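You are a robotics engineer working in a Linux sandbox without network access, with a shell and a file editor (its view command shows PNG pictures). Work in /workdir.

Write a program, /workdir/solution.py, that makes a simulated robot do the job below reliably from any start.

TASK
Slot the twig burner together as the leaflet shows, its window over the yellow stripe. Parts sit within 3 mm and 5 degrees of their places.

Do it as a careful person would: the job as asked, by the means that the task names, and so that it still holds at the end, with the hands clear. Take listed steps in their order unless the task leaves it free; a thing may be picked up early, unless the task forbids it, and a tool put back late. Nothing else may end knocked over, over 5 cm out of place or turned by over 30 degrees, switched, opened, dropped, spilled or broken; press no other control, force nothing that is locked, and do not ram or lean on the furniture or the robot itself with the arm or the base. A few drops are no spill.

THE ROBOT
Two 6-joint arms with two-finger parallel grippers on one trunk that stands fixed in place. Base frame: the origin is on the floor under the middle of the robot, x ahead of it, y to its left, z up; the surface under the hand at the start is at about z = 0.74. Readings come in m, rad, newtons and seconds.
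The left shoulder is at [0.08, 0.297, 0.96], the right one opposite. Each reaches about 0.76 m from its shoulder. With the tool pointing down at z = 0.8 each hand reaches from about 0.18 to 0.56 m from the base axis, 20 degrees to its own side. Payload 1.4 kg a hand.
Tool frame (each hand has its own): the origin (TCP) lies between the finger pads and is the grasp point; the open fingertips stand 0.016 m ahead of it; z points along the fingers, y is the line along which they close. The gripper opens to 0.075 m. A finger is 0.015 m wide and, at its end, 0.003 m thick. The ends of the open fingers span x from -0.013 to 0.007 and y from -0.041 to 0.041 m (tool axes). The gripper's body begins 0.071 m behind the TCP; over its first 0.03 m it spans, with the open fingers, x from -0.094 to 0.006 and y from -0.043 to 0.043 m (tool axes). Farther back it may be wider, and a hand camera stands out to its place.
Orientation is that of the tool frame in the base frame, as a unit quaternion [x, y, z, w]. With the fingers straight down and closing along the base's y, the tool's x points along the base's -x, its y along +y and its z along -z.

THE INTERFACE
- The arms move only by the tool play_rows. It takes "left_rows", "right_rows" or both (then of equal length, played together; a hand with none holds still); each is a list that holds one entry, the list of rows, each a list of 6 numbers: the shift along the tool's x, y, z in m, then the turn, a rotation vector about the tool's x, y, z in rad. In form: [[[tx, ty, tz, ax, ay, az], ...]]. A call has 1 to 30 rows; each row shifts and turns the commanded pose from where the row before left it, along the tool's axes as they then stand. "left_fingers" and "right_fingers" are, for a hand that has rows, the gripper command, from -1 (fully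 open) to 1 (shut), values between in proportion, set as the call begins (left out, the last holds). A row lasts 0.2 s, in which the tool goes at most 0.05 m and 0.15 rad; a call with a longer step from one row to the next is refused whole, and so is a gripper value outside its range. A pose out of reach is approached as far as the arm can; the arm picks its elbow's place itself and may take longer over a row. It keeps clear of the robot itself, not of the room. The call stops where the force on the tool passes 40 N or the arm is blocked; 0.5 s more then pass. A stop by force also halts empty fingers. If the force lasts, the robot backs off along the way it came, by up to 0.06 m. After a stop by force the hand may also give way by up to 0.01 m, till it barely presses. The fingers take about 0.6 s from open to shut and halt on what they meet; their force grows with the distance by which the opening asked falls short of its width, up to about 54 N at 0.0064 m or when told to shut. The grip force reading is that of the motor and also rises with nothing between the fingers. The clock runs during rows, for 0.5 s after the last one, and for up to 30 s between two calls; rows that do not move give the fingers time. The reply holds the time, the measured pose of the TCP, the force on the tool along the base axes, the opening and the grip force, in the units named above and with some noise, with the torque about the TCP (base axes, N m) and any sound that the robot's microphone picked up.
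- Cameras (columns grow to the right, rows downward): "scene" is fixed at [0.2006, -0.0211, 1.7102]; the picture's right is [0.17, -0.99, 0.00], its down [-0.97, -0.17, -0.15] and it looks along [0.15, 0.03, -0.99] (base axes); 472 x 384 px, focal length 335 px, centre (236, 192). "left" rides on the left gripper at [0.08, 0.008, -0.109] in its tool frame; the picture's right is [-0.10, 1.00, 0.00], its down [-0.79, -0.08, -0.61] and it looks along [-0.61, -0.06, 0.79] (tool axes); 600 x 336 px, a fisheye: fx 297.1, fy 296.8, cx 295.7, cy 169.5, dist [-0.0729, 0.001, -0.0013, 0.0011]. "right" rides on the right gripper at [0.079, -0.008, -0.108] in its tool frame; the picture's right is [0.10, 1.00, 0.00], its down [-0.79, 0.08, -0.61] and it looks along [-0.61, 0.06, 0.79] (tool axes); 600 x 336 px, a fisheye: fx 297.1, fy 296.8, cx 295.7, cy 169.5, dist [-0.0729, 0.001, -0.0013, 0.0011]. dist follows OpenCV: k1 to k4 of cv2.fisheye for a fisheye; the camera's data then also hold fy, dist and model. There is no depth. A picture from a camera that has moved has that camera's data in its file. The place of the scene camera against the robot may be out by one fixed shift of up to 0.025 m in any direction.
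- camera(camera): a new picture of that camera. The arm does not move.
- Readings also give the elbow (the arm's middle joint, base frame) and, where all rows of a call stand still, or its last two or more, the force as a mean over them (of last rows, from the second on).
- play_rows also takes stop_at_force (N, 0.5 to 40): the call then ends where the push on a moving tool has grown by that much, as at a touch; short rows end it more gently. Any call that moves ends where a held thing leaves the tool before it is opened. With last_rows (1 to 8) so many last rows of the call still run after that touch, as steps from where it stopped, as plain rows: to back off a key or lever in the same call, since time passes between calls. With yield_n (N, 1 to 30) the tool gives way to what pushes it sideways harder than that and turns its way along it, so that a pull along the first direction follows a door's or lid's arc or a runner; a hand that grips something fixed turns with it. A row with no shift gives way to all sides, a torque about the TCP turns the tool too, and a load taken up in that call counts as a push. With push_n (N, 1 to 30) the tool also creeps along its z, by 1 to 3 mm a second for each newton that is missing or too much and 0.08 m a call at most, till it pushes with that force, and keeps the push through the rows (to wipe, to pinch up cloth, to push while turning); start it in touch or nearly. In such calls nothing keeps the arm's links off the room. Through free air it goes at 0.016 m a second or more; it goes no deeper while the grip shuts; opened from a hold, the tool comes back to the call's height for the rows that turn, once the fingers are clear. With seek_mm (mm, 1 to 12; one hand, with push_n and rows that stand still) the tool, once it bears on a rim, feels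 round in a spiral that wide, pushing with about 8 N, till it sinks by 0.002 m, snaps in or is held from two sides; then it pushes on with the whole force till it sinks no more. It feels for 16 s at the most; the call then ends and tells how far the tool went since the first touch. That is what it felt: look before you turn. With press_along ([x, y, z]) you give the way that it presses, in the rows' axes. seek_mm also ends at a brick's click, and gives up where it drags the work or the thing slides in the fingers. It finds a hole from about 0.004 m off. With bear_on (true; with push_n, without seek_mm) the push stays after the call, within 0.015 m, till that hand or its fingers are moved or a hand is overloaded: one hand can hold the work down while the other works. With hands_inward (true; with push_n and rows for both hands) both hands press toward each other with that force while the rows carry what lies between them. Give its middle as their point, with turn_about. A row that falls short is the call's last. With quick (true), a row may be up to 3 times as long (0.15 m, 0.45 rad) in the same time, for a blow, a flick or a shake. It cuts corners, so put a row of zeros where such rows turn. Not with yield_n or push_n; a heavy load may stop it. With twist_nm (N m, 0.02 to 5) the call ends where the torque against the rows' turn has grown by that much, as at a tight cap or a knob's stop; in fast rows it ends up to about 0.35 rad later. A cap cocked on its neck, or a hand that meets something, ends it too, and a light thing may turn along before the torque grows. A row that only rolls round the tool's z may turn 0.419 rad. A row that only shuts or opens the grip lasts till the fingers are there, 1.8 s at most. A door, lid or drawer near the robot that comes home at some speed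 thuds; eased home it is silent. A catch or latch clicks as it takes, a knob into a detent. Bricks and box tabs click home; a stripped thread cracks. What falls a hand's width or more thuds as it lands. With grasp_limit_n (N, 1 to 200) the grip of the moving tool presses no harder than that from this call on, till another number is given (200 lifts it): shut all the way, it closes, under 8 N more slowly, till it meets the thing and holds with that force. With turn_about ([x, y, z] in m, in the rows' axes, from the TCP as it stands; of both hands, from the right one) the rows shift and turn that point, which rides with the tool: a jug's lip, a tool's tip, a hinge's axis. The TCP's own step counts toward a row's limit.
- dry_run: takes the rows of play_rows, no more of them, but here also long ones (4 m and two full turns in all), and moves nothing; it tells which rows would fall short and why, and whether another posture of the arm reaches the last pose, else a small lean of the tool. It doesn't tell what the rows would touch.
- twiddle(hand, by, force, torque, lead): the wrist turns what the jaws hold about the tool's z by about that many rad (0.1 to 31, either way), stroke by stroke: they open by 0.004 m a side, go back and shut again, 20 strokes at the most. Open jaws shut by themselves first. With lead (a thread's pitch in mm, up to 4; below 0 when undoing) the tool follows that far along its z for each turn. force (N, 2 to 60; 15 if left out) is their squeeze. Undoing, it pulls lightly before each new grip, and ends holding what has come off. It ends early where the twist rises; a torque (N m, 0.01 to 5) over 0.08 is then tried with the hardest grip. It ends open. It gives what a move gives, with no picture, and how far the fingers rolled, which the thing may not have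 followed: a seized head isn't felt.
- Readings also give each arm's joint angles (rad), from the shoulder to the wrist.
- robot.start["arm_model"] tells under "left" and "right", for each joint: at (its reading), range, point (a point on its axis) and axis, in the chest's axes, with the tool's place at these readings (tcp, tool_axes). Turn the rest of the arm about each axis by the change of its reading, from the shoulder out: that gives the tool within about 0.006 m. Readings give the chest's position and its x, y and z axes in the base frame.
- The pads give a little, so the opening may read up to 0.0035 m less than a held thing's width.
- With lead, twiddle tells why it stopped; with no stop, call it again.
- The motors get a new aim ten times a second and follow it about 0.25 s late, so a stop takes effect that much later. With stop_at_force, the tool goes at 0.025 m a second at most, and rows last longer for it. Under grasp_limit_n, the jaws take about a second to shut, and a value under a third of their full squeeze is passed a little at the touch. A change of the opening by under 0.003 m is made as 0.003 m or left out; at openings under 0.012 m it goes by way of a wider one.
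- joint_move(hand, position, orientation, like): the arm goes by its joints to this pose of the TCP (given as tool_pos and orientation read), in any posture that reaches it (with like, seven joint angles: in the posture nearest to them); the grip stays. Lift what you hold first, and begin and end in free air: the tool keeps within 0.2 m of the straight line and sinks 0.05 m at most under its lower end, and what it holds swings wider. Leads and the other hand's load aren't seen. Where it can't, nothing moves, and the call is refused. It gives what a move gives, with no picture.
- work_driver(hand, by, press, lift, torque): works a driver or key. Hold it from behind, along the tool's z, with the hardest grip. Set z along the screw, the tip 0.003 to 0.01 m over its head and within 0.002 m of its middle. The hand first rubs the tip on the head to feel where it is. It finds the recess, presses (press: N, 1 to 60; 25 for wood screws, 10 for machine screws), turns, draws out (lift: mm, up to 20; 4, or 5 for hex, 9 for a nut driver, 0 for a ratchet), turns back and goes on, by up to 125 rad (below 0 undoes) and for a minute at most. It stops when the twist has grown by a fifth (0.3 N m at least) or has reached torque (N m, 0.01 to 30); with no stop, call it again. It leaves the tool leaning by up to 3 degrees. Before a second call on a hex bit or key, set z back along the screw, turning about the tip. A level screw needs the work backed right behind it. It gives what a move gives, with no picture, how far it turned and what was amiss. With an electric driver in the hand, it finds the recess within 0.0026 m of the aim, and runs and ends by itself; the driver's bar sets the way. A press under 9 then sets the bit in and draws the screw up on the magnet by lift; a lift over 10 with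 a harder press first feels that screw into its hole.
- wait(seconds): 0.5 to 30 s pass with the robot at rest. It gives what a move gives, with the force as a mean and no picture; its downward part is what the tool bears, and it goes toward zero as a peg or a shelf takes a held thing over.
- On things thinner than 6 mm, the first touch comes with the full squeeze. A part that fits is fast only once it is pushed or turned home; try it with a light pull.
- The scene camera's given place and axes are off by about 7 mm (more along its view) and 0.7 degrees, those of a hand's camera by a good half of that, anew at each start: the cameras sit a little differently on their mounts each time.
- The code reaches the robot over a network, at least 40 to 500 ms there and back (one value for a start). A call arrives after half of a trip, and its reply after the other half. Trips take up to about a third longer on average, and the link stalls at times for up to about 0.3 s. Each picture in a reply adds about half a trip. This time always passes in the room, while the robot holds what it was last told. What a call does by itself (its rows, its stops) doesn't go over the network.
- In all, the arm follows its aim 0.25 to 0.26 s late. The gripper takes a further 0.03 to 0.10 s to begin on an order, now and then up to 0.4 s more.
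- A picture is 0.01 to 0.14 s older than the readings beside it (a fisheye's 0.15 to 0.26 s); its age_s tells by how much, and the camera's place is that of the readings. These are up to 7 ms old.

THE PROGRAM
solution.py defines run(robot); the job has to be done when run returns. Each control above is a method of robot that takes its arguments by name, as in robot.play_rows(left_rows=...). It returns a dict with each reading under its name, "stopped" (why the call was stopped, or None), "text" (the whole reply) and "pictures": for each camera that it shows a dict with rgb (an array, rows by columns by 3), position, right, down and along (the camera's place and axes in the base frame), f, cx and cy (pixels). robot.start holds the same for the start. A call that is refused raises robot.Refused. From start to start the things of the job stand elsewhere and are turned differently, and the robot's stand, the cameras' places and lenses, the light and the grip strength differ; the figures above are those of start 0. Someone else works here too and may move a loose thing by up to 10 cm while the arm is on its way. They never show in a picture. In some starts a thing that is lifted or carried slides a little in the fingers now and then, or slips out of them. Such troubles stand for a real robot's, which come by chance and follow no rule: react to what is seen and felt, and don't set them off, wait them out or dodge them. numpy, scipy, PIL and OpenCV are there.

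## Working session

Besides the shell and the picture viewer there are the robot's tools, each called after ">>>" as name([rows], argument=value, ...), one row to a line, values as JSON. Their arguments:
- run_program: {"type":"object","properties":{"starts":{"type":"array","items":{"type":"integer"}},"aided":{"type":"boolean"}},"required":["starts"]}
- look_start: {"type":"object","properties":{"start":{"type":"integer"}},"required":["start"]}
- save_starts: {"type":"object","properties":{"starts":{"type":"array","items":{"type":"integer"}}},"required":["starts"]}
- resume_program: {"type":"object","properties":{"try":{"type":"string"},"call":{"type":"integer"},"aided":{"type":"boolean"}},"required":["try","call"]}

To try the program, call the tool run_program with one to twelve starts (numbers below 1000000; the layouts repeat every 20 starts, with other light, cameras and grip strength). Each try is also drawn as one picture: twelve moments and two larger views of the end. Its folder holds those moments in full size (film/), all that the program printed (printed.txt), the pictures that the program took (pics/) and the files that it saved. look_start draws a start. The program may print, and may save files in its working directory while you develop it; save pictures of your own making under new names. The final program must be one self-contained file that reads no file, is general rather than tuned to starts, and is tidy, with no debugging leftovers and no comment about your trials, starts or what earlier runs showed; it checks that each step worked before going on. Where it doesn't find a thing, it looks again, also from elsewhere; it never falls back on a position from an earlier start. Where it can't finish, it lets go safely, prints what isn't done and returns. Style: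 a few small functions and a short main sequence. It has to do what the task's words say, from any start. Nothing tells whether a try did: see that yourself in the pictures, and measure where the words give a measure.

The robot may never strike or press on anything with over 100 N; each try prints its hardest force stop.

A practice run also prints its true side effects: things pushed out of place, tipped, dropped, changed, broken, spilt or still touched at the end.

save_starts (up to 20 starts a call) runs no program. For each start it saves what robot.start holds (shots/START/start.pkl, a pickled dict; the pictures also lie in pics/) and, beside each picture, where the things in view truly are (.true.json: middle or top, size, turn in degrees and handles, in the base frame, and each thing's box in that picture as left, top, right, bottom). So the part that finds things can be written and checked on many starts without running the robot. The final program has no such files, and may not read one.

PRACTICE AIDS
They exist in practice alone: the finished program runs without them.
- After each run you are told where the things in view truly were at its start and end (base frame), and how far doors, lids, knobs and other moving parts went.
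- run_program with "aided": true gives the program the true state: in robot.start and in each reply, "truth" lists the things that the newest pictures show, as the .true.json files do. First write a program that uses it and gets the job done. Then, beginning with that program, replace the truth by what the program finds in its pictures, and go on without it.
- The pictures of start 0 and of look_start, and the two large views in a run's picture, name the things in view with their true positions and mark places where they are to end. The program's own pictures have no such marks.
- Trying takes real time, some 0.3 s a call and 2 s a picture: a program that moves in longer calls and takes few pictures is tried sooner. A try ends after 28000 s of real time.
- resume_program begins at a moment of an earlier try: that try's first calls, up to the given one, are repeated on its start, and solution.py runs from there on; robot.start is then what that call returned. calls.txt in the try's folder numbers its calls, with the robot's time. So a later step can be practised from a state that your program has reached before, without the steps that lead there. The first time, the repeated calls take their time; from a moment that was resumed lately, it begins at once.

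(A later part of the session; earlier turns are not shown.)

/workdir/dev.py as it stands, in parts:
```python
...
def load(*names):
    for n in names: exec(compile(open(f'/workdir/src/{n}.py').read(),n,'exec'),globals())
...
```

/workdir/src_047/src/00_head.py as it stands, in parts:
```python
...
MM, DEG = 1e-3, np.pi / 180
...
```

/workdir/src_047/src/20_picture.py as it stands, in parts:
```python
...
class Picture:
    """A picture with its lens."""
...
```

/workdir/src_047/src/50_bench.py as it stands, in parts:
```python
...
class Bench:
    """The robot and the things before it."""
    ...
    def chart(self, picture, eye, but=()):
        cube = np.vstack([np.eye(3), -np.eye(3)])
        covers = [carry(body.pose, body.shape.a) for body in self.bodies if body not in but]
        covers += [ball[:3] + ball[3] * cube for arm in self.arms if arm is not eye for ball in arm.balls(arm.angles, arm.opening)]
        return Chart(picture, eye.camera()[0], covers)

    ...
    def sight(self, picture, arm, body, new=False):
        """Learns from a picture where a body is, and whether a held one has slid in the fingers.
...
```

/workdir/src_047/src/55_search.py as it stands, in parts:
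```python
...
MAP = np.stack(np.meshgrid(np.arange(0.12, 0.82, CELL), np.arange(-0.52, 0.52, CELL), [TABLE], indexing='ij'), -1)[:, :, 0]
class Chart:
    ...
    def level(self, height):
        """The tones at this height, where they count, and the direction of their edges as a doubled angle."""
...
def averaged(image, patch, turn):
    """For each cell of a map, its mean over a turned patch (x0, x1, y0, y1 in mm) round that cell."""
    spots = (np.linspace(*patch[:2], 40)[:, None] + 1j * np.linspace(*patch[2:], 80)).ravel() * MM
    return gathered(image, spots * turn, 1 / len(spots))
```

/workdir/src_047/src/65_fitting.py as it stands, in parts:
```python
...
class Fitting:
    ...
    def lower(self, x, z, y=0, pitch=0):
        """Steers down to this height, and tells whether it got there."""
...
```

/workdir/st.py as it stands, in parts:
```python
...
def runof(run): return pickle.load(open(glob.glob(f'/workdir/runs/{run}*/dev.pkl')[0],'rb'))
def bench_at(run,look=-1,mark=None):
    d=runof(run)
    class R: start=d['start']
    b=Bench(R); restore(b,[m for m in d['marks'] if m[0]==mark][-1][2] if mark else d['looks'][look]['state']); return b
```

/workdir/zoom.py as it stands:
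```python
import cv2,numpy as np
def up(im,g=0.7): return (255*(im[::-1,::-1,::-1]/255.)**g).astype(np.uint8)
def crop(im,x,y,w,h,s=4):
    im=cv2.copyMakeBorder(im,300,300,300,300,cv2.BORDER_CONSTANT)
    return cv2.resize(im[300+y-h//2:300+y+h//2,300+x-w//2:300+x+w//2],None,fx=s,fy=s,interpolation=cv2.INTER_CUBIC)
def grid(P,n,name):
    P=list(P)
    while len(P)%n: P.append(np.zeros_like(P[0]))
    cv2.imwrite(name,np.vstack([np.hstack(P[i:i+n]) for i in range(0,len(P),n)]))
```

```bash
cd /workdir && cat src/70_job.py devtail.py
```

```text
# ---------------------------------------------------------------- finding

def withdraw(bench):
    """Lifts the hands over whatever may stand about, and parks them."""
    for arm in bench.arms:
        if arm.tool[2, 3] < 0.93:
            arm.glide(raised(arm.tool, 0.93 - arm.tool[2, 3]))
    bench.wary = True
    for arm in bench.arms:
        park(bench, arm)


def nearest_arm(bench, point):
    return min((arm for arm in bench.arms if not arm.held), key=lambda arm: np.linalg.norm(arm.chain.points[0] - point))


def lookouts(bench, overhead):
    """The fixed camera, and then those on the free hands at several places over the table."""
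    yield from [bench.overhead] * 2 * overhead
    for spot, arm in product(((0.32, 0.1), (0.26, 0.2), (0.42, 0.2), (0.3, 0.28)), bench.arms):
        if not arm.held:
            x, y = spot + bench.rng.uniform(-0.03, 0.03, 2)
            park(bench, bench.other(arm))
            with suppress(Trouble):
                go(bench, arm, pointing((x, y * arm.sign, 0.97), 0, 0), 0.075)
            yield arm


def confirm(bench, arm, thing):
    """Tells whether a close look bears out that a thing is about where it is believed to be."""
    park(bench, bench.other(arm))
    watch(bench, arm, [thing], thing.pose[:3, 3])
    return bench.take_bearing(arm, thing)


def locate(bench, missing, overhead=True):
    """Searches the table for these things until each has been confirmed."""
    withdraw(bench)
    refuted = {thing: [] for thing in missing}
    for eye in lookouts(bench, overhead):
        former = {body: body.place for thing in refuted for body in [thing] + bench.riders(thing)}
        for thing in bench.search(eye, refuted):
            bench.jog(thing, 12)
            refuted[thing].append(thing.pose[:3, 3])
            if confirm(bench, nearest_arm(bench, thing.pose[:3, 3]), thing):
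                del refuted[thing]
            else:
                for body in [thing] + bench.riders(thing):
                    body.place = former[body]
        if not refuted:
            bench.wary = not bench.surveyed
            return
    raise Trouble(f'the {list(refuted)[0].name} is not to be found')


def survey(bench):
    """Finds everything, and learns from it how far each arm is from its readings."""
    things = bench.combs + [bench.parts[7], bench.parts[0]]
    for arm in bench.arms:
        bench.sight(bench.lenses[arm], arm, arm)
    withdraw(bench)
    edge = bench.chart(bench.snap(bench.overhead), bench.overhead, bench.bodies).leaflet() @ pose(turn=24 * DEG * Y)
    bench.leaflet.put(inverse(bench.overhead.pose) @ edge, doubt(3, 1), bench.overhead)
    locate(bench, [bench.foot])
    arm = bench.other(nearest_arm(bench, bench.foot.pose[:3, 3]))
    if not any(confirm(bench, arm, bench.foot) for _ in range(4)):
        raise Trouble(f'the {arm.side} camera does not find the foot plate')
    locate(bench, things)
    for arm in bench.arms:
        park(bench, bench.other(arm))
        with suppress(Trouble):
            go(bench, arm, pointing((0.33, 0.17 * arm.sign, 0.98), 0, 0))
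        bench.look(arm, arm, *things, *bench.parts)
    bench.wary, bench.surveyed = False, True


def base_of(part):
    return part.berth.base if part.berth else part


def in_place(bench, arm, part, shift):
    """Looks at a part that waits to be taken, allowing for a shift; tells whether it is still there (None: hidden)."""
    bench.jog(base_of(part), shift)
    seen = bench.look(arm, base_of(part), part)
    return seen[base_of(part)] is not False and seen[part]


def find_again(bench, arm, part):
    """Looks closely at a part that waits to be taken, and tells whether it is about where it is believed to be."""
    for shift, bodies in ((3, [part]), (14, [part, base_of(part)])):
        watch(bench, arm, bodies, carry(part.pose, part.height * Z))
        if in_place(bench, arm, part, shift):
            return True
    return False


def landings(bench, part):
    """Where a part may have dropped to: for each of its seat, its comb and the table below, the body that gives
    the frame, the places in that frame and how far off they may be."""
    seat, below = part.seat, pose((*part.pose[:2, 3], TABLE + 0.008), step_of(part.pose)[5] * Z)
    if np.linalg.norm((below - facing(part, seat))[:2, 3]) < 0.06:
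        yield seat.base, [raised(seat.place, share * seat.entry) for share in (0, 0.5, 1)], doubt((5, 3, 2), (4, 2, 2))
    if part.slot:
        taken = [other.berth for other in bench.parts]
        slots = [other.slot for other in bench.parts if other.slot and other.slot not in taken and other.slot.base is part.slot.base]
        yield part.slot.base, [slot.place @ pose(x * X) for slot in slots for x in (0, -0.025, 0.025)], doubt((10, 0.4, 1), (1, 1.5, 0.4))
        falls = [pose((x * MM, y * MM, 0), yaw * DEG * Z) @ pose(turn=lean * DEG * X)
                 for x, y, yaw, lean in bench.rng.normal(0, (15, 25, 12, 70), (500, 4)).clip(-90, 90)]
        yield bench.foot, list(inverse(bench.foot.pose) @ below @ np.array([np.eye(4)] + falls)), doubt((10, 10, 6), (6, 3, 6))


def recognise(bench, arm, part, base, places, doubts):
    """Believes a part to be near whichever of these places a picture bears out best; tells whether a second one agrees."""
    part.put(places[0], doubts, base)
    watch(bench, arm, [part, base], carry(part.pose, part.shape.middle))
    picture, matches = bench.snap(arm), []
    bench.jog(base, 3)
    bench.sight(picture, arm, base)
    for place in places:
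        part.put(place, doubts, base)
        matches.append(bench.match(picture, arm, part))
    best = np.argmax([match.quality * match.count / (match.count + 15) for match in matches])
    say('  guesses', np.sort([m.quality * 100 for m in matches])[::-1][:10], matches[best].count, matches[best].quality, step_of(arm.camera()[0] @ matches[best].place) / doubt(1, 1))
    part.put(places[best], doubts, base)
    if not bench.accept(matches[best], arm, part, new=True):
        return False
    watch(bench, arm, [part], carry(part.pose, part.shape.middle))
    picture = bench.snap(arm)
    bench.sight(picture, arm, bench.foot)
    part.loosen(doubt(1.5, 1))
    return bench.sight(picture, arm, part, new=True)


def seek(bench, part, overhead):
    """Finds a part that has left the fingers or is not where it stood."""
    part.berth = None
    withdraw(bench)
    for base, places, doubts in 2 * list(landings(bench, part)):
        arm = nearest_arm(bench, carry(base.pose, places[0][:3, 3]))
        park(bench, bench.other(arm))
        if recognise(bench, arm, part, base, places, doubts):
            part.berth, bench.wary = part.seat if sits(part, part.seat) else None, False
            return
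    if part.slot:
        raise Trouble(f'the {part.name} has fallen and is not to be found')
    locate(bench, [part], overhead)


# ---------------------------------------------------------------- taking

def choose_grip(bench, part):
    grip = best_grip(bench, part, part.seat)
    if grip is None:
        raise Trouble(f'no hand reaches both the {part.name} and its place')
    park(bench, bench.other(grip.arm))
    return grip


def close_in(bench, part, grip, opening):
    """Brings the open fingers round a part, looking again on the way; tells whether it stayed where it was."""
    def goal(height):
        return part.stance @ pose(height * Z) @ part.leaning(grip.lean) @ grip.hold

    go(bench, grip.arm, goal(part.hold + 0.025), opening)
    for height, shift in ((part.hold + 0.006, 1.5), (0, 0.7)):
        if in_place(bench, grip.arm, part, shift) is False or not grip.arm.glide(goal(height)):
            return False
        grip.arm.settle(goal(height))
    if in_place(bench, grip.arm, part, 0.7) is False:
        return False
    grip.arm.settle(goal(0))
    return True


def take(bench, part):
    """One try at taking a part up; returns the grip if it worked."""
    if not find_again(bench, choose_grip(bench, part).arm, part):
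        return None
    grip = choose_grip(bench, part)
    arm, opening = grip.arm, min(grip.span + 0.022, 0.075)
    with suppress(Trouble):
        if close_in(bench, part, grip, opening):
            arm.grip(0)
            note('gripped', arm, part)
            if abs(arm.opening - grip.span) < 0.002 + 0.03 * grip.span:
                return grip if lift(bench, part, grip) else None
            arm.grip(opening)
    part.failed.append(arm.posture(part.pose @ part.leaning(grip.lean) @ grip.hold))


def lift(bench, part, grip):
    """Raises a part that has just been gripped, and so centred between the pads, out of what it stands in.
    Tells whether it came free; if its comb comes along, both are set down again."""
    arm, start, clear, berth = grip.arm, grip.arm.tool, raised(grip.arm.tool, headroom(bench, part)), part.berth
    part.home = part.slot or part.home or Berth(bench.foot, inverse(bench.foot.pose) @ part.pose, 6 * MM)
    off = step_of(inverse(arm.tool) @ part.stance @ part.leaning(grip.lean) @ grip.hold) * (1, 0, 1, 0, 1, 0)
    part.hand_to(arm, stepped(np.eye(4), off) @ inverse(grip.hold), doubt((1.5, 0.25, 1.5), (0.25 + abs(grip.lean) / 4, 1.5, 0.3)))
    part.berth = None
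    arm.glide(clear, rest=2)
    arm.settle(clear, 4 * MM, 2)
    part.loosen(0.7 * SLIDE)
    if berth:
        bench.jog(berth.base, 2)
    seen = bench.look(arm, *[berth.base] if berth else [], part)
    note('lifted', arm, part)
    if berth and seen[berth.base] is False:
        say('  * comb lifted')
        arm.glide(start, pace=4 * MM)
        let_go(arm)
        part.berth = berth
    return bool(part.holder)


# ---------------------------------------------------------------- fitting

def fit(bench, part, berth, flip=np.eye(4)):
    """Sets a held part into a berth and lets go."""
    fitting, arm = Fitting(bench, part, berth, flip), part.holder
    for _ in range(5):
        if not fitting.eyes:
            go(bench, arm, fitting.goal(0, 20 * (fitting.cornered and part.slot is not None), 20))
            bench.check_hold(arm)
            fitting.post_lookout()
            checkpoint(bench, 'fit ' + part.name)
        if not fitting.line_up():
            locate(bench, [berth.base])
            fitting.eyes = []
            continue
        if fitting.insert():
            return release(bench, fitting)
        fitting.back_out()
        bench.check_hold(arm)
        note('missed', arm, part)
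    part.failed.append(arm.posture(fitting.goal(0, 0, -fitting.depth)))
    raise Trouble(f'the {part.name} does not go in')


def let_go(arm):
    """Takes the strain out of the arm, so that the hand does not spring away, opens it and lifts it."""
    arm.held.leave_hand()
    arm.sweep([raised(arm.read, 2 * MM)], 0.045, 0.14)
    arm.grip(min(arm.grasp + 0.013, 0.075))
    arm.glide(raised(arm.tool, 0.045))


def release(bench, fitting):
    part, arm = fitting.part, fitting.arm
    let_go(arm)
    part.loosen(doubt(0.6, (3 if part in bench.parts[1:5] else 0.7, 0.5, 0.5)))
    for eye in fitting.eyes:
        bench.look(eye, part)
    note('left', arm, part)
    if sits(part, fitting.berth) and fitting.berth in (part.seat, part.slot):
        part.berth = fitting.berth
    park(bench, bench.other(arm))


def liner_tops(bench, arm):
    """How far from the middle of the burner the top of each liner is seen to be."""
    liners = bench.parts[1:3]
    for _ in range(3):
        watch(bench, arm, liners, carry(bench.foot.pose, 0.11 * Z))
        bench.jog(bench.foot, 0.5)
        for liner in liners:
            liner.put(liner.seat.place @ pose(turn=np.sign(liner.seat.place[1, 3]) * 3.5 * DEG * X), doubt(0.4, (4, 0.3, 0.4)), bench.foot)
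        seen = bench.look(arm, *liners)
        if all(seen[liner] for liner in liners):
            break
    return [carry(inverse(bench.foot.pose) @ liner.pose, liner.height * Z)[1] for liner in liners]


def right_liners(bench):
    """Looks whether a liner has tipped inward, and pushes it back with the shut fingers."""
    arm = min(bench.arms, key=lambda arm: np.linalg.norm(arm.tool[:3, 3] - bench.foot.pose[:3, 3]))
    park(bench, bench.other(arm))
    for _ in range(4):
        tops = liner_tops(bench, arm)
        say('  liner tops', np.array(tops) / MM)
        top = min(tops, key=abs)
        if abs(top) > 0.029:
            return
        start, end = (bench.foot.pose @ pointing((0, y, 0.123), 0, 15) for y in (top - 0.019 * np.sign(top), 0.024 * np.sign(top)))
        go(bench, arm, raised(start, 0.035), 0)
        arm.glide(start)
        arm.settle(start, 2 * MM)
        arm.glide(end, pace=1.5 * MM)
        arm.glide(end, pace=1.5 * MM)
        arm.glide(raised(arm.tool, 0.04))
    raise Trouble('a liner does not stand upright')


def inspect(bench):
    """Looks the burner over from two sides; a part that does not sit in its place is no longer counted as done."""
    enclosed = bench.parts[:3] if bench.parts[4].done else bench.parts[:1] if bench.parts[2].done else []
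    placed, seen = [part for part in bench.parts if part.done and part not in enclosed], []
    bench.jog(bench.foot, 1)
    for part in placed:
        part.loosen(doubt(1.2, (2.5 if part in bench.parts[1:5] else 0.7, 0.7, 0.5)))
    for arm in bench.arms:
        if watch(bench, arm, [bench.foot] + placed[-4:], carry(bench.foot.pose, 0.1 * Z)):
            seen.append(bench.look(arm, *placed[::-1]))
        park(bench, arm)
    for part in placed:
        found = {look[part] for look in seen}
        note('inspected', arm, part)
        if False in found and True not in found or not sits(part, part.seat):
            part.berth = None


# ---------------------------------------------------------------- the job

def assemble(bench, part):
    """Takes a part to its place; where it is not found, slips from the fingers or stays askew, looks for it again."""
    for turn in range(7):
        try:
            grip = take(bench, part)
            if grip:
                fit(bench, part, part.seat, grip.flip)
        except Slip:
            say('  * slip', part.name, step_of(part.pose)[:3] / MM)
            let_go(part.holder)
            checkpoint(bench, 'slip ' + part.name)
        if part.berth and not part.done and turn % 3 < 2:
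            locate(bench, [part.berth.base], overhead=turn % 3 == 0)
        elif not part.done:
            seek(bench, part, overhead=turn % 2 == 0)
        if part.done:
            return
    raise Trouble(f'the {part.name} could not be taken to its place')


def set_aside(bench, arm):
    """Lowers the held part onto the freest spot of the table before the arm."""
    spots = np.array([[(x, y * arm.sign, TABLE + 0.03, 0)] for x in np.arange(0.28, 0.47, 0.03) for y in np.arange(-0.1, 0.21, 0.03)])
    spot = spots[box_gap(spots, [body.box for body in bench.bodies if not body.holder]).argmax(), 0, :3]
    go(bench, arm, pose(spot - arm.held.pose[:3, 3]) @ arm.tool)
    arm.glide(raised(arm.tool, -0.035), stop_at_force=10)


def free_hands(bench):
    """Puts back what is held and parks the hands."""
    for arm in bench.arms:
        for put_down in (lambda: fit(bench, arm.held, arm.held.home), lambda: set_aside(bench, arm)):
            bench.wary = not bench.surveyed
            with suppress(Trouble, Slip, bench.robot.Refused):
                if arm.held:
                    put_down()
        if arm.held:
            let_go(arm)
    with suppress(Trouble, bench.robot.Refused):
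        withdraw(bench)
    bench.wary = False


def build(bench):
    """Goes on with the first part that is not in its place, and ends with a look at the whole."""
    for _ in range(2 * len(bench.parts)):
        done = [part.done for part in bench.parts]
        if done != sorted(done, reverse=True) and any(done[max(done.index(False), 4) + 1:]):
            raise Trouble(f'the {bench.parts[done.index(False)].name} has left its place under other parts')
        part = bench.parts[done.index(False)]
        if part in (bench.parts[5], bench.parts[7]):
            right_liners(bench)
        checkpoint(bench, 'pick ' + part.name)
        assemble(bench, part)
        if bench.parts[-1].done:
            inspect(bench)
        if all(part.done for part in bench.parts):
            return


def run(robot):
    bench = Bench(robot)
    for _ in range(4):
        try:
            inspect(bench) if bench.surveyed else survey(bench)
            build(bench)
            break
        except (Trouble, robot.Refused) as trouble:
            print(f'Setback: {trouble}.')
            say('  * setback', trouble)
        finally:
            free_hands(bench)
    for part in bench.parts:
        if not part.done:
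            print(f'Not done: the {part.name} is not in its place.')


# ================================================================ development only
import pickle, time, traceback, base64, zlib
np.set_printoptions(precision=1, suppress=True, linewidth=220)
DEV = dict(calls=0, pics=0, looks=[], marks=[], bench=None, log=open('log.txt', 'w'), truth={})
def say(*a): print(*a, file=DEV['log'], flush=True)
def snapshot(b):
    def keep(o): return {k: (v.copy() if isinstance(v, np.ndarray) else v) for k, v in vars(o).items() if isinstance(v, (np.ndarray, float, int, bool, str)) or v is None}
    A = [dict(keep(a), chain=keep(a.chain), reply={k: v for k, v in a.reply.items() if k not in ('pictures', 'truth', 'arm_model')}, held=a.held and a.held.name) for a in b.arms]
    B = [dict(keep(o), holder=o.holder and o.holder.side, at=None if not getattr(o, 'berth', None) else 'seat' if o.done else 'slot') for o in [b.foot] + b.combs + b.parts + [b.leaflet, b.overhead]]
    return dict(arms=A, bodies=B, cover=b.belief.cover.copy(), extra=keep(b))
def restore(b, s):
    bodies = [b.foot] + b.combs + b.parts + [b.leaflet, b.overhead]
    for a, d in zip(b.arms, s['arms']):
        d = dict(d); vars(a.chain).update(d.pop('chain')); held = d.pop('held')
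        vars(a).update({k: (v.copy() if isinstance(v, np.ndarray) else v) for k, v in d.items()}); a.held = next((o for o in bodies if o.name == held), None); a.shape = hand_shape(a.opening / MM)
    for o, d in zip(bodies, s['bodies']):
        vars(o).update({k: v for k, v in d.items() if k == 'place'}); o.holder = next((a for a in b.arms if a.side == d['holder']), None)
        if isinstance(o, Part): o.berth = getattr(o, d['at']) if d.get('at') else None if 'at' in d or d['taken'] and not d['done'] else o.seat if d['done'] else o.slot
    b.belief.cover = s['cover'].copy(); vars(b).update(s['extra'])
def checkpoint(b, name):
    DEV['marks'].append((name, DEV['calls'], snapshot(b))); say('== mark', name, 'call', DEV['calls'])
def note(tag, arm, part):
    b = DEV['bench']; e = step_of(inverse(facing(part, part.seat)) @ part.pose)
    sd = np.sqrt(np.diag(b.belief.spread(adjoint(inverse(part.pose)) @ (part.slopes() - b.foot.slopes()))))
    g = step_of(pose(part.height * Z) @ inverse(pose(part.height * Z))) if not part.holder else None
    say('  >', tag, 'off', e[:3] / MM, e[3:] / DEG, 'sd', sd[:3] / MM, sd[3:] / DEG, 'F', np.array(arm.reply.get(arm.side + '_mean force', arm.reply[arm.side + '_contact_force'])), 'w', arm.opening, 'lag', (arm.read - arm.aim)[:3, 3] / MM,
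        'tcp in part', (inverse(part.pose) @ arm.tool)[:3, 3] / MM, 'call', DEV['calls'])
def detail(f):
    R = f.rim[:3, :3]; now = step_of(inverse(f.rim) @ f.part.pose @ f.corner); a = f.arm
    top = (inverse(f.rim) @ a.tool)[:3, 3] / MM
    lag = step_of(inverse(f.rim) @ a.aim @ inverse(a.read) @ f.rim)
    return 'rot (%.1f %.1f %.1f)' % tuple(now[3:] / DEG) + ' lag (%.0f %.0f %.0f / %.1f %.1f %.1f)' % tuple(np.r_[lag[:3] / MM, lag[3:] / DEG]) + ' F (%.1f %.1f %.1f)' % tuple(R.T @ a.reply.get(a.side + '_mean force', a.reply[a.side + '_contact_force'])) + ' sg %d %d' % tuple(f.signs[:2])
class Spy:
    def __init__(s, robot): s.robot = robot; s.start = robot.start; s.Refused = robot.Refused
    def __getattr__(s, name):
        def call(**kw):
            r = getattr(s.robot, name)(**kw); DEV['calls'] += 1
            for x in r.get('truth') or []: DEV['truth'].setdefault(x['name'], {})[DEV['calls']] = DEV['truth'].get(x['name'], {}).get(DEV['calls'], []) + [x]
            if name == 'camera': DEV['pics'] += 1
            odd = [l for l in r['text'].split('\n') if not l.startswith(('left_', 'right_', 'time_s', 'chest', 'truth')) and 'joints allow' not in l]
            if name != 'camera' and (r['stopped'] or any(odd)): say('  !', DEV['calls'], name, ' '.join(odd)[:200])
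            return r
        return call
_snap, _sight = Bench.snap, Bench.sight
def snap(b, arm):
    p = _snap(b, arm); DEV['looks'].append(dict(call=DEV['calls'], side=arm.side, state=snapshot(b), data=p.data, seen=[]))
    say(''); print('look', len(DEV['looks']) - 1, arm.side[0], end=' ', file=DEV['log'])
    return p
_match, _ematch = Bench.match, Edges.match
def ematch(e, *a): _ematch(e, *a); DEV['edges'] = e
def match(b, *a, **k):
    DEV['edges'] = None; m = _match(b, *a, **k); k or DEV.setdefault('matches', []).append((m, DEV['edges'])); return m
Bench.match, Edges.match = match, ematch
def sight(b, picture, arm, body, *a, **k):
    DEV['matches'] = []; before = inverse(arm.camera()[0]) @ (arm.tool if body is arm else body.pose)
    r = _sight(b, picture, arm, body, *a, **k); m, e = DEV['matches'][0]; tag = ''
    if len(DEV['matches']) > 1:
        k_ = max(range(1, len(DEV['matches'])), key=lambda i: DEV['matches'][i][0].quality * (DEV['matches'][i][0].count > 25)); w = DEV['matches'][k_][0]
        if w.count > 25 and w.quality > max(m.quality + 0.1, 0.6): tag = f' SLID{m.quality:.2f}'; m, e = DEV['matches'][k_]
    d = step_of(inverse(before) @ inverse(arm.camera()[0]) @ (arm.tool if body is arm else body.pose))
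    name = getattr(body, 'name', 'fingers')
    if m.count:
        print(f"| {name} {'ok' if r else 'NO'} n{m.count} q{m.quality:.2f} d{np.linalg.norm(d[:3]) / MM:.1f}/{np.linalg.norm(d[3:]) / DEG:.1f}{tag}", end=' ', file=DEV['log'])
        if DEV['looks']: DEV['looks'][-1]['seen'].append((name, r, e.pixel + e.across * (e.slope @ e.step)[:, None], e.along, e.met))
    return r
Bench.snap, Bench.sight = snap, sight
_say = say
def say(*a): _say('\n' + a[0], *a[1:]) if a[0] and DEV.get('open') else _say(*a); DEV['open'] = not a[0]
_init = Bench.__init__
def init(b, robot):
    if RESUME:
        s = pickle.loads(zlib.decompress(base64.b64decode(RESUME))); robot.start = s['start']; DEV['calls'] = s['call']
    _init(b, robot); DEV['bench'] = b
    if RESUME: restore(b, s['state'])
Bench.__init__ = init
_run = run
def run(robot):
    spy = Spy(robot); t = time.process_time()
    try: (RESUME_RUN if RESUME else _run)(spy)
    except Exception: say('\n'.join(l for l in traceback.format_exc().split('\n') if 'File' in l or 'Error' in l or 'Trouble:' in l)); print(traceback.format_exc().split('\n')[-2])
    start = {k: v for k, v in spy.start.items() if k != 'truth'}
    pickle.dump(dict(start=start, looks=DEV['looks'], marks=DEV['marks'], truth=DEV['truth']), open('dev.pkl', 'wb'))
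    print('calls', DEV['calls'], 'pics', DEV['pics'], 'cpu', round(time.process_time() - t))
```

```bash
cd /workdir && rm -rf src_047/src && ls runs | tail -5 && ls runs/047_start159 | head -20 && ls shots | wc -l && ls shots/1000 shots/1000/pics && cat st.py && cat sm && cat t40.py | head -60
```

```text
047_start166
047_start167
047_start168
047_start169
047_start170
calls.txt
dev.pkl
film
film.png
log.txt
pics
printed.txt
solution.py
80
shots/1000:
pics
start.pkl

shots/1000/pics:
000_left.json
000_left.png
000_left.true.json
000_right.json
000_right.png
000_right.true.json
000_scene.json
000_scene.png
000_scene.true.json
from dev import *
_t=open('/workdir/devtail.py').read(); exec(_t[_t.index('def restore'):_t.index('def checkpoint')])
def runof(run): return pickle.load(open(glob.glob(f'/workdir/runs/{run}*/dev.pkl')[0],'rb'))
def bench_at(run,look=-1,mark=None):
    d=runof(run)
    class R: start=d['start']
    b=Bench(R); restore(b,[m for m in d['marks'] if m[0]==mark][-1][2] if mark else d['looks'][look]['state']); return b
#!/usr/bin/env python3
"""sm RUN: one summary for each try"""
import sys,glob,re
for d in sorted(glob.glob(f'/workdir/runs/{sys.argv[1]}*'),key=lambda d:int(d.split('start')[1])):
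    out=[];g=''
    for l in open(d+'/log.txt'):
        if l.startswith('== mark pick'): out.append('\n  ' if len(sys.argv)>2 else ' |'); out.append(''.join(w[0] for w in l.split()[3:-2]).upper()+'@'+l.split()[-1]+' ')
        elif l.startswith('  grip '): g=re.findall(r'[-\d.]+',l); g=f'{l.split()[1][0]}{g[1]}'+(f'/{g[2]}' if g[2]!='0' else '')+(f'L{g[3]}' if g[3]!='0' and '026' not in d else '')
        elif '> gripped' in l: out.append(g)
        elif '> missed' in l: out.append('x')
        elif l.startswith('  search') and len(out): out.append(' S:'+l.split()[1][0]+re.findall(r'-?\d\.\d+',l)[0]+' ')
        elif l.startswith('  !'):
            m=re.search(r'\(row \d+: ([^;)]*)|hand\): ([^;]*)',l); t=(m.group(1) or m.group(2))[:26] if m else l[8:70].strip()
            if t not in ''.join(out[-3:]): out.append(' !'+l.split()[1]+' '+t+' ')
        elif 'liner tops' in l: out.append(' tops'+re.sub(r'\s+',' ',l[12:]).strip())
        elif l.startswith('  *'): out.append(' '+l.strip()+' ')
        elif 'Trouble:' in l or 'Error' in l: out.append(' ## '+l.strip()[-100:])
    print(d.split('/')[-1],''.join(out))
"""first scene search of the survey: which are wrong, and what a second search with refuted spots gives"""
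import sys,glob
from st import *
import builtins
def say(*a): pass
import dev; dev.say=say
for d in sorted(glob.glob('runs/04[56]*'))[int(sys.argv[1])::2]:
    run=d.split('/')[1]; D=runof(run)
    i=[k for k,L in enumerate(D['looks']) if L['side']=='scene'][2]
    b=bench_at(run,look=i); ref=bench_at(run); restore(ref,D['marks'][0][2])
    if b.foot.place is None: continue
    true={t.name:t.pose[:3,3] for t in ref.bodies}
    pic=Picture(D['looks'][i]['data']); b.snap=lambda eye:pic
    things={t:[] for t in b.combs+[b.parts[7],b.parts[0]]}; out=[]
    for rnd in range(3):
        for t in b.search(b.overhead,things):
            e=np.linalg.norm(t.pose[:3,3]-true[t.name])
            if e<.035: del things[t]
            else:
                out.append(f'{rnd}:{t.name}:{e*1e3:.0f}'); things[t].append(t.pose[:3,3])
                for o in [t]+b.riders(t): o.place=None
        if not things: break
    print(run,out,'LEFT',[t.name for t in things])
```

```bash
cd /workdir && cat dev.py && python3 - <<'E'
import json
for x in json.load(open('/workdir/shots/1000/pics/000_scene.true.json')): 
    if 'leaf' in str(x).lower(): print(x)
E
ls shots | tr '\n' ' '
```

```text
import pickle,sys,glob,os,time,json
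def load(*names):
    for n in names: exec(compile(open(f'/workdir/src/{n}.py').read(),n,'exec'),globals())
load(*[os.path.basename(f)[:-3] for f in sorted(glob.glob('/workdir/src/[0-8]*.py'))])
from zoom import *
np.set_printoptions(linewidth=200,precision=2,suppress=True)
def pic_of(r): return Picture(list(r['pictures'].values())[0])
def draw(pic,items,s=3,box=None,g=0.7,flip=True):
    """items: list of (Edges,color)"""
    im=(255*(pic.rgb[:,:,::-1]/255.)**g).astype(np.uint8)
    im=cv2.resize(im,None,fx=s,fy=s,interpolation=cv2.INTER_CUBIC)
    for e,col in items:
        for k,(p,a) in enumerate(zip(e.pixel,e.along)):
            c=col if not hasattr(e,'met') or e.met[k]>0.4 else (0,0,255)
            A=((p-0.4*a+0.5)*s-0.5)*16;B=((p+0.4*a+0.5)*s-0.5)*16
            cv2.line(im,tuple(int(v) for v in A),tuple(int(v) for v in B),c,1,cv2.LINE_AA,4)
    if box is not None:
        x,y,w,h=box; im=cv2.copyMakeBorder(im,300*s,300*s,300*s,300*s,0); x=int(x-w/2+300)*s;y=int(y-h/2+300)*s
        im=im[y:y+h*s,x:x+w*s]
    return np.ascontiguousarray(im[::-1,::-1]) if flip and 'dist' in pic.data else im
rng=np.random.default_rng(0)
def fit_one(pic,shape,place,sig=(8e-3,0.04),others=(),n=3,cov=None):
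    spread=np.diag([sig[0]**2]*3+[sig[1]**2]*3)
    A=adjoint(inverse(place))
    cam=np.diag([(sig[0]*0.7)**2]*3+[(sig[1]*.5)**2]*3)
    spread=spread*0.5+A@cam@A.T if cov is None else cov
    for k in range(n):
        e=Edges(pic,shape,place,[(shape,place)]+list(others))
        if len(e.index)<8: return place,None
        e.match(spread,rng); place=stepped(place,e.step)
        spread=np.linalg.inv(e.firm/60+np.linalg.inv(spread))
    e.quality=e.met.mean()
    return place,e
def shape_fit(make,par,free,obs,it=4):
    """obs: list of [pic,place,others]; refines shape parameters and places"""
    for _ in range(it):
        S=make(par);D=[]
        for f in free:
            S2=make({**par,f:par[f]+0.01}); 
            D.append(((S2.a[S.edge]*(1-S.share[:,None])+S2.b[S.edge]*S.share[:,None])-S.point)/0.01)
        H=np.eye(len(free))/4**2;b=np.zeros(len(free));res=[]
        for o in obs:
            o[1],e=fit_one(o[0],S,o[1],(1e-3,0.005),o[2],2)
            if e is None: continue
            e.search(4,5); miss,near=e.weights(e.step,1.2 if _<it-2 else 0.7); sh=near/(near.sum(1,keepdims=True)+0.15)
            w=sh.sum(1); r=(sh*miss).sum(1)/(w+1e-9)
            Jp=np.stack([np.sum(d[e.index]*e.slope[:,:3],1) for d in D],1); Jc=e.slope
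            Hc=np.linalg.inv(Jc.T*w@Jc+np.diag([1e4]*3+[400]*3)); X_=Jp.T*w@Jc
            H+=Jp.T*w@Jp-X_@Hc@X_.T; b+=Jp.T@(w*r)-X_@Hc@(Jc.T@(w*r)); res.append(np.sqrt((w*r*r).sum()/w.sum()))
        d=np.linalg.solve(H,b)
        for f,x in zip(free,d): par[f]+=x
    sd=np.sqrt(np.diag(np.linalg.inv(H)))
    print(' '.join(f'{f}={par[f]:.2f}({s:.2f})' for f,s in zip(free,sd)),'rms',np.mean(res).round(2))
    return par
def ray(pic,uv):
    d=pic.data; m=(np.array(uv,float)-(d['cx'],d['cy']))/(d['f'],d.get('fy',d['f'])); r=np.linalg.norm(m)
    if 'dist' not in d: return unit(np.r_[m,1])
    t=r
    for _ in range(20): t=r/np.polyval(np.r_[d['dist'][::-1],1],t*t)
    return np.r_[m/r*np.sin(t),np.cos(t)]
def hit(pic,C,uv,n,c):
    v=C[:3,:3]@ray(pic,uv); o=C[:3,3]; return o+v*(c-o@n)/(v@n)
def tool_of(r,side): return pose(r[side+'_tool_pos'],Rotation.from_quat(r[side+'_orientation']).as_matrix())
0 1 10 1000 1001 1002 1003 1004 1005 1006 1007 1008 1009 1010 1011 1012 1013 1014 1015 1016 1017 1018 1019 1020 1021 1022 1023 1024 1025 1026 1027 1028 1029 1030 1031 1032 1033 1034 1035 1036 1037 1038 1039 1040 1041 1042 1043 1044 1045 1046 1047 1048 1049 1050 1051 1052 1053 1054 1055 1056 1057 1058 1059 11 12 13 14 15 16 17 18 19 2 3 4 5 6 7 8 9 
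```

```bash
cd /workdir && python3 - <<'E'
import json
for s in (1000,1019,1039):
    j=json.load(open(f'/workdir/shots/{s}/pics/000_scene.true.json'))
    L=j if isinstance(j,list) else j.get('things',j)
    print([ (x if isinstance(x,str) else x.get('name')) for x in L])
    for x in L:
        if not isinstance(x,str) and any(k in x['name'].lower() for k in ('card','sheet','instr','pict','leaf')): print(x)
E
python3 show.py 047_start159 0 raw=1 s=2
```

```text
['side plate', 'side plate', 'plain plate', 'window plate', 'fire grate', 'firebrick liner', 'firebrick liner', 'flue top', 'lower pot bar', 'upper pot bar', 'burner foot plate', 'bar comb', 'plate comb', 'liner comb', 'leaflet']
{'name': 'leaflet', 'centre': [0.678, 0.067, 0.873], 'size': [0.42, 0.193, 0.265], 'yaw': -90.0, 'tilt': 0, 'foot_top_z': [0.74, 1.005], 'box': [212, 0, 402, 172]}
['side plate', 'side plate', 'plain plate', 'window plate', 'fire grate', 'firebrick liner', 'firebrick liner', 'flue top', 'lower pot bar', 'upper pot bar', 'bar comb', 'plate comb', 'burner foot plate', 'liner comb', 'leaflet']
{'name': 'leaflet', 'centre': [0.724, 0.025, 0.873], 'size': [0.42, 0.193, 0.265], 'yaw': -90.0, 'tilt': 0, 'foot_top_z': [0.74, 1.005], 'box': [183, 0, 369, 133]}
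['side plate', 'side plate', 'plain plate', 'window plate', 'fire grate', 'firebrick liner', 'firebrick liner', 'flue top', 'lower pot bar', 'upper pot bar', 'burner foot plate', 'liner comb', 'bar comb', 'plate comb', 'blanket']
```

View /workdir/view/a.png

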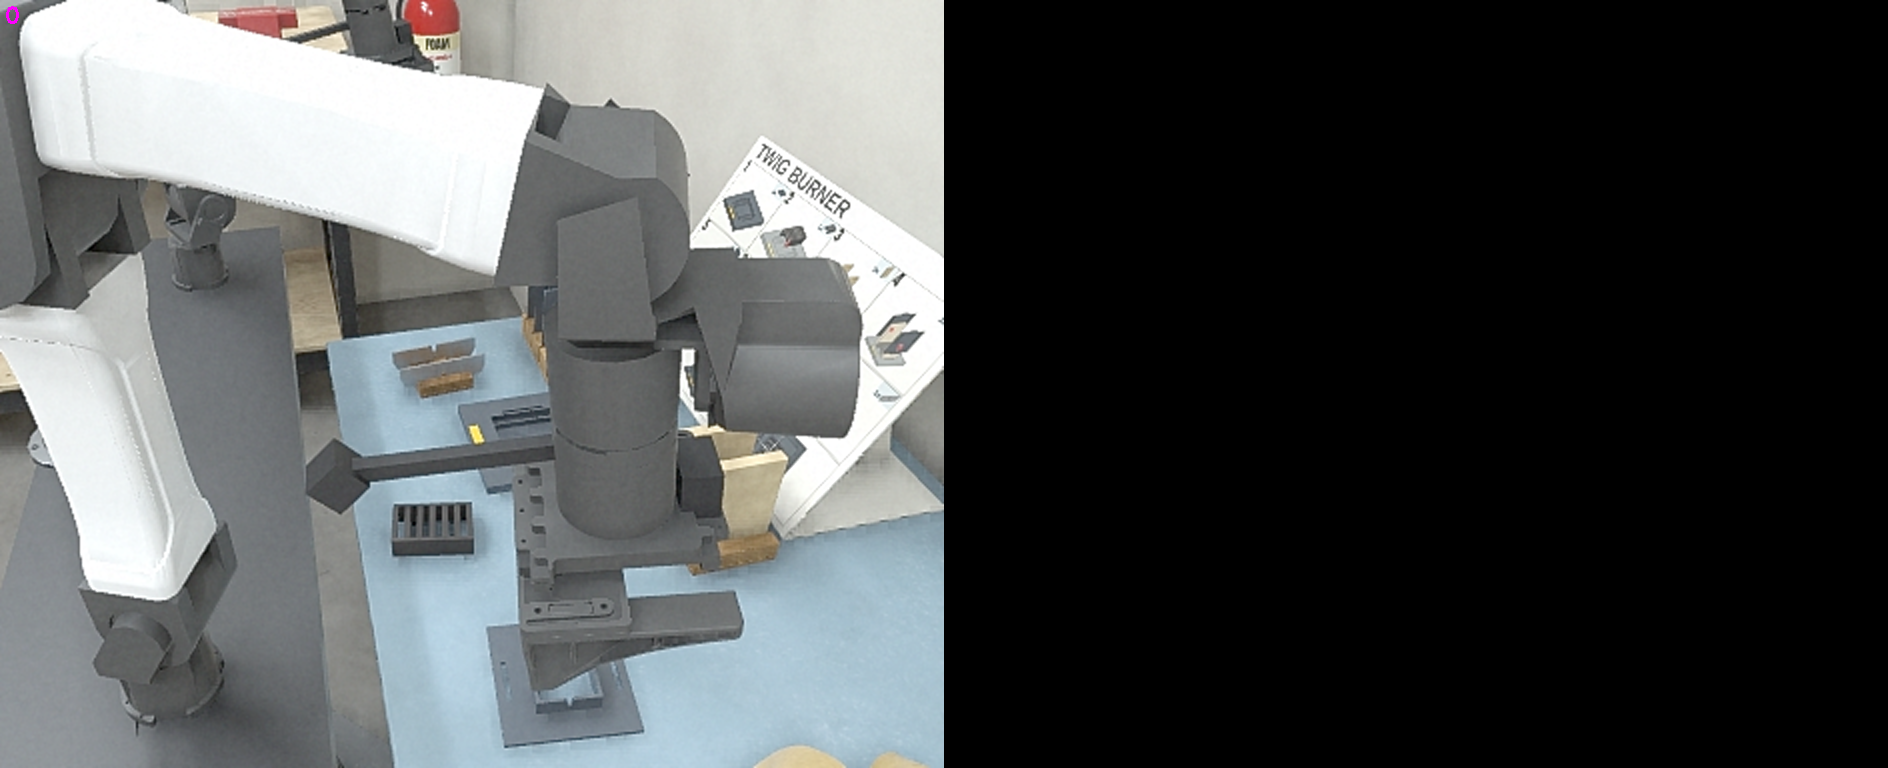

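View /workdir/shots/1039/pics/000_scene.png

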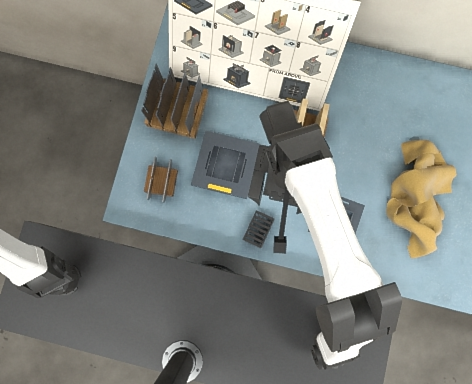

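```bash
cd /workdir && export OMP_NUM_THREADS=1 OPENBLAS_NUM_THREADS=1 && cat > t42.py <<'E'
"""leaflet from several pictures"""
import sys,glob,json
from st import *
import dev; dev.say=lambda *a:None
T={}
for s in list(range(20))+list(range(1000,1060)):
    for f in glob.glob(f'shots/{s}/pics/*.true.json'):
        j=json.load(open(f)); L=j if isinstance(j,list) else j.get('things',j)
        for x in L:
            if x['name']=='leaflet': T.setdefault(s%20,[]).append((*x['centre'][:2],x['yaw'],x['size'][1]))
if sys.argv[1]=='t':
    for k in sorted(T): print(k,np.unique(np.array(T[k]),axis=0).tolist())
    sys.exit()
yaws = np.arange(-15, 15.1, 2.5) * DEG
def scores(self):
    tones, shown, _ = self.level(0)
    pale = tones[..., 0] - np.abs(tones[..., 1])
    white = (np.clip(3 * pale / np.percentile(pale[shown > 0.5], 96) - 1.2, 0, 1) - 0.2) * shown
    patches = {(0, 12, -210, 210): 1, (0, 80, -210, 210): 1, (-12, 0, -210, 210): -1, (-80, 0, -210, 210): -2}
    return np.array([sum(weight * averaged(white, patch, turn) for patch, weight in patches.items()) for turn in np.exp(1j * yaws)]) * (MAP[..., 0] > 0.45)
def best(s):
    yaw,row,col=np.unravel_index(s.argmax(),s.shape); return np.r_[MAP[row,col][:2]*1e3,yaws[yaw]/DEG]
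for d in sorted(glob.glob('runs/04[3567]*'))[int(sys.argv[1])::2]:
    run=d.split('/')[1]; D=runof(run); lay=int(run.split('start')[1])%20
    class R: start=D['start']
    b=Bench(R)
    for arm in b.arms: b.sight(b.lenses[arm],arm,arm)
    S=[scores(b.chart(Picture(R.start['pictures'][e.side]),e)) for e in [b.overhead]+b.arms]
    b=bench_at(run,look=0); S.append(scores(b.chart(Picture(D['looks'][0]['data']),b.overhead,b.bodies)))
    t=np.array(T[lay][0]) if lay in T else np.zeros(4); ya=(t[2]+90)*DEG; tr=np.r_[(t[:2]-t[3]/2*np.array([np.cos(ya),np.sin(ya)]))*1e3,t[2]+90]
    print(run,lay,*[str(np.round(best(s)-tr).astype(int)) for s in (S[3],S[0]+S[3],S[1]+S[2],sum(S))],sep='\t')
E
python3 t42.py t; (python3 t42.py 0 > /tmp/a0 & python3 t42.py 1 > /tmp/a1; wait); cat /tmp/a0 /tmp/a1
```

```text
0 [[0.678, 0.066, -90.0, 0.193], [0.678, 0.067, -90.0, 0.193]]
1 [[0.665, 0.151, -93.0, 0.193]]
4 [[0.646, -0.034, -96.0, 0.193], [0.646, -0.033, -96.0, 0.193]]
5 [[0.695, 0.074, -87.0, 0.193], [0.695, 0.075, -87.0, 0.193]]
6 [[0.728, 0.017, -90.0, 0.193]]
9 [[0.704, 0.063, -90.0, 0.193], [0.704, 0.064, -90.0, 0.193]]
11 [[0.726, 0.039, -91.0, 0.193]]
12 [[0.69, 0.058, -90.0, 0.193]]
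14 [[0.678, 0.037, -89.0, 0.193]]
15 [[0.674, 0.025, -90.0, 0.193]]
17 [[0.717, 0.01, -92.0, 0.193]]
19 [[0.724, 0.025, -90.0, 0.193]]
043_start120	0	[ 1 15  0]	[ 1 15  0]	[  9 -95   2]	[ 4 10  2]
043_start122	2	[618 -20 -88]	[618 -20 -88]	[630 -48 -90]	[618 -20 -88]
043_start125	5	[-6 44  0]	[-6 44  0]	[-16  -6   0]	[-6 26  0]
043_start127	7	[663  30 -88]	[663  30 -88]	[680  47 -85]	[663  30 -88]
043_start129	9	[-10  14   0]	[-10  14   0]	[ 23 134 -15]	[-10  14   0]
043_start132	12	[-3  2  0]	[-3  2  0]	[102 234  -5]	[-3  2  0]
045_start124	4	[ 27 154  -1]	[12 36 -1]	[12 24  4]	[12 34 -1]
045_start135	15	[-17   7   0]	[-17   7   0]	[ 13 -85   2]	[-17   7   0]
045_start138	18	[618  12 -92]	[618  10 -92]	[628  30 -95]	[618  10 -92]
045_start140	0	[-11   3   0]	[-11   3   0]	[   6 -127    2]	[-9  3  0]
045_start142	2	[613 -10 -88]	[613 -10 -88]	[628 -70 -90]	[613 -10 -88]
045_start144	4	[10  9  1]	[10  9  1]	[-23 311  -1]	[10  6  1]
046_start146	6	[76 75  7]	[ 21 143 -10]	[ -24 -147    0]	[ -1  93 -15]
046_start148	8	[630  67 -88]	[630  67 -88]	[595  70 -88]	[630  62 -88]
046_start151	11	[-22  12   1]	[-22  12   1]	[ 3 14  1]	[-22  12   1]
046_start153	13	[678 160 -92]	[678 160 -92]	[660 177 -95]	[678 160 -92]
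046_start155	15	[-27  -8   0]	[-27 -13   0]	[  5 -23   0]	[-27 -13   0]
046_start157	17	[  2 -11   2]	[  2 -11   2]	[  4 219  -3]	[  2 -11   2]
047_start159	19	[-177 -175  -15]	[  8 155 -12]	[ 30 -98  -2]	[ 33 -10  -2]
047_start161	1	[-9 21  0]	[-9 21  0]	[ 6 29 -4]	[-9 21  0]
047_start163	3	[630  10 -90]	[630  12 -90]	[718 167 -98]	[630  12 -90]
047_start165	5	[ -4 -21   0]	[ -4 -21   0]	[-11 -79   0]	[ -4 -36   0]
047_start167	7	[673  12 -88]	[673  12 -88]	[ 680 -323  -75]	[673  25 -88]
047_start169	9	[  0 -13  -2]	[  0 -13  -2]	[  -2 -171    0]	[ -2 -11   0]
043_start121	1	[-11 -11   0]	[-11 -11   0]	[ 224 -441   -4]	[-11  -6   0]
043_start124	4	[ 27 154  -1]	[12 36 -1]	[12 24  4]	[12 34 -1]
043_start126	6	[-14  15   0]	[-14  15   0]	[ 11  83 -12]	[-14  18   0]
043_start128	8	[618  62 -88]	[618  62 -88]	[598 220 -90]	[618  62 -88]
043_start131	11	[20 -8  1]	[20 -8  1]	[0 4 4]	[20 -3 -2]
043_start150	10	[660  70 -90]	[660  70 -90]	[670 235 -95]	[660 177 -90]
045_start134	14	[-14   5   2]	[-14   5   2]	[-12  -8   6]	[-14   5   2]
045_start137	17	[12  7  0]	[12  7  0]	[   4 -176   12]	[12  2  0]
045_start139	19	[23 10  0]	[23 10  0]	[38 10 -2]	[25  7  0]
045_start141	1	[-9 56  0]	[-11  19   0]	[ 24 136  -2]	[-9 56  0]
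045_start143	3	[670   5 -88]	[670   5 -88]	[718 -90 -95]	[670   5 -88]
045_start145	5	[ 9 -1  0]	[ 9 -1  0]	[-16 -16   2]	[ 9 -6  0]
046_start147	7	[680  35 -88]	[678  40 -88]	[ 693 -225  -88]	[680  35 -88]
046_start149	9	[ 8 -1  0]	[ 8 -1  0]	[   3 -161    2]	[ 8 -8 -2]
046_start152	12	[ 24 -26   0]	[ 27 -21   0]	[ 49  27 -10]	[ 27 -16   0]
046_start154	14	[-17   7   2]	[-17   7   2]	[  26 -160   12]	[-17   7   2]
046_start156	16	[668   2 -90]	[668   2 -90]	[693   5 -95]	[670  -3 -90]
046_start158	18	[613  27 -92]	[613  25 -92]	[630  27 -95]	[613  25 -92]
047_start160	0	[-19 -10   0]	[-19 -10   0]	[ 6 15 -2]	[-19 -10   0]
047_start162	2	[643 -10 -88]	[643 -10 -88]	[628 -43 -90]	[640 -10 -88]
047_start164	4	[17 16 -1]	[17 16 -1]	[15  4  4]	[15  6  1]
047_start166	6	[26 -2  0]	[26  0  0]	[  -9 -172   15]	[26  0  0]
047_start168	8	[650  77 -88]	[650  77 -88]	[623 -70 -85]	[650  77 -88]
047_start170	10	[645  67 -90]	[645  67 -90]	[668 240 -95]	[648 165 -90]
```

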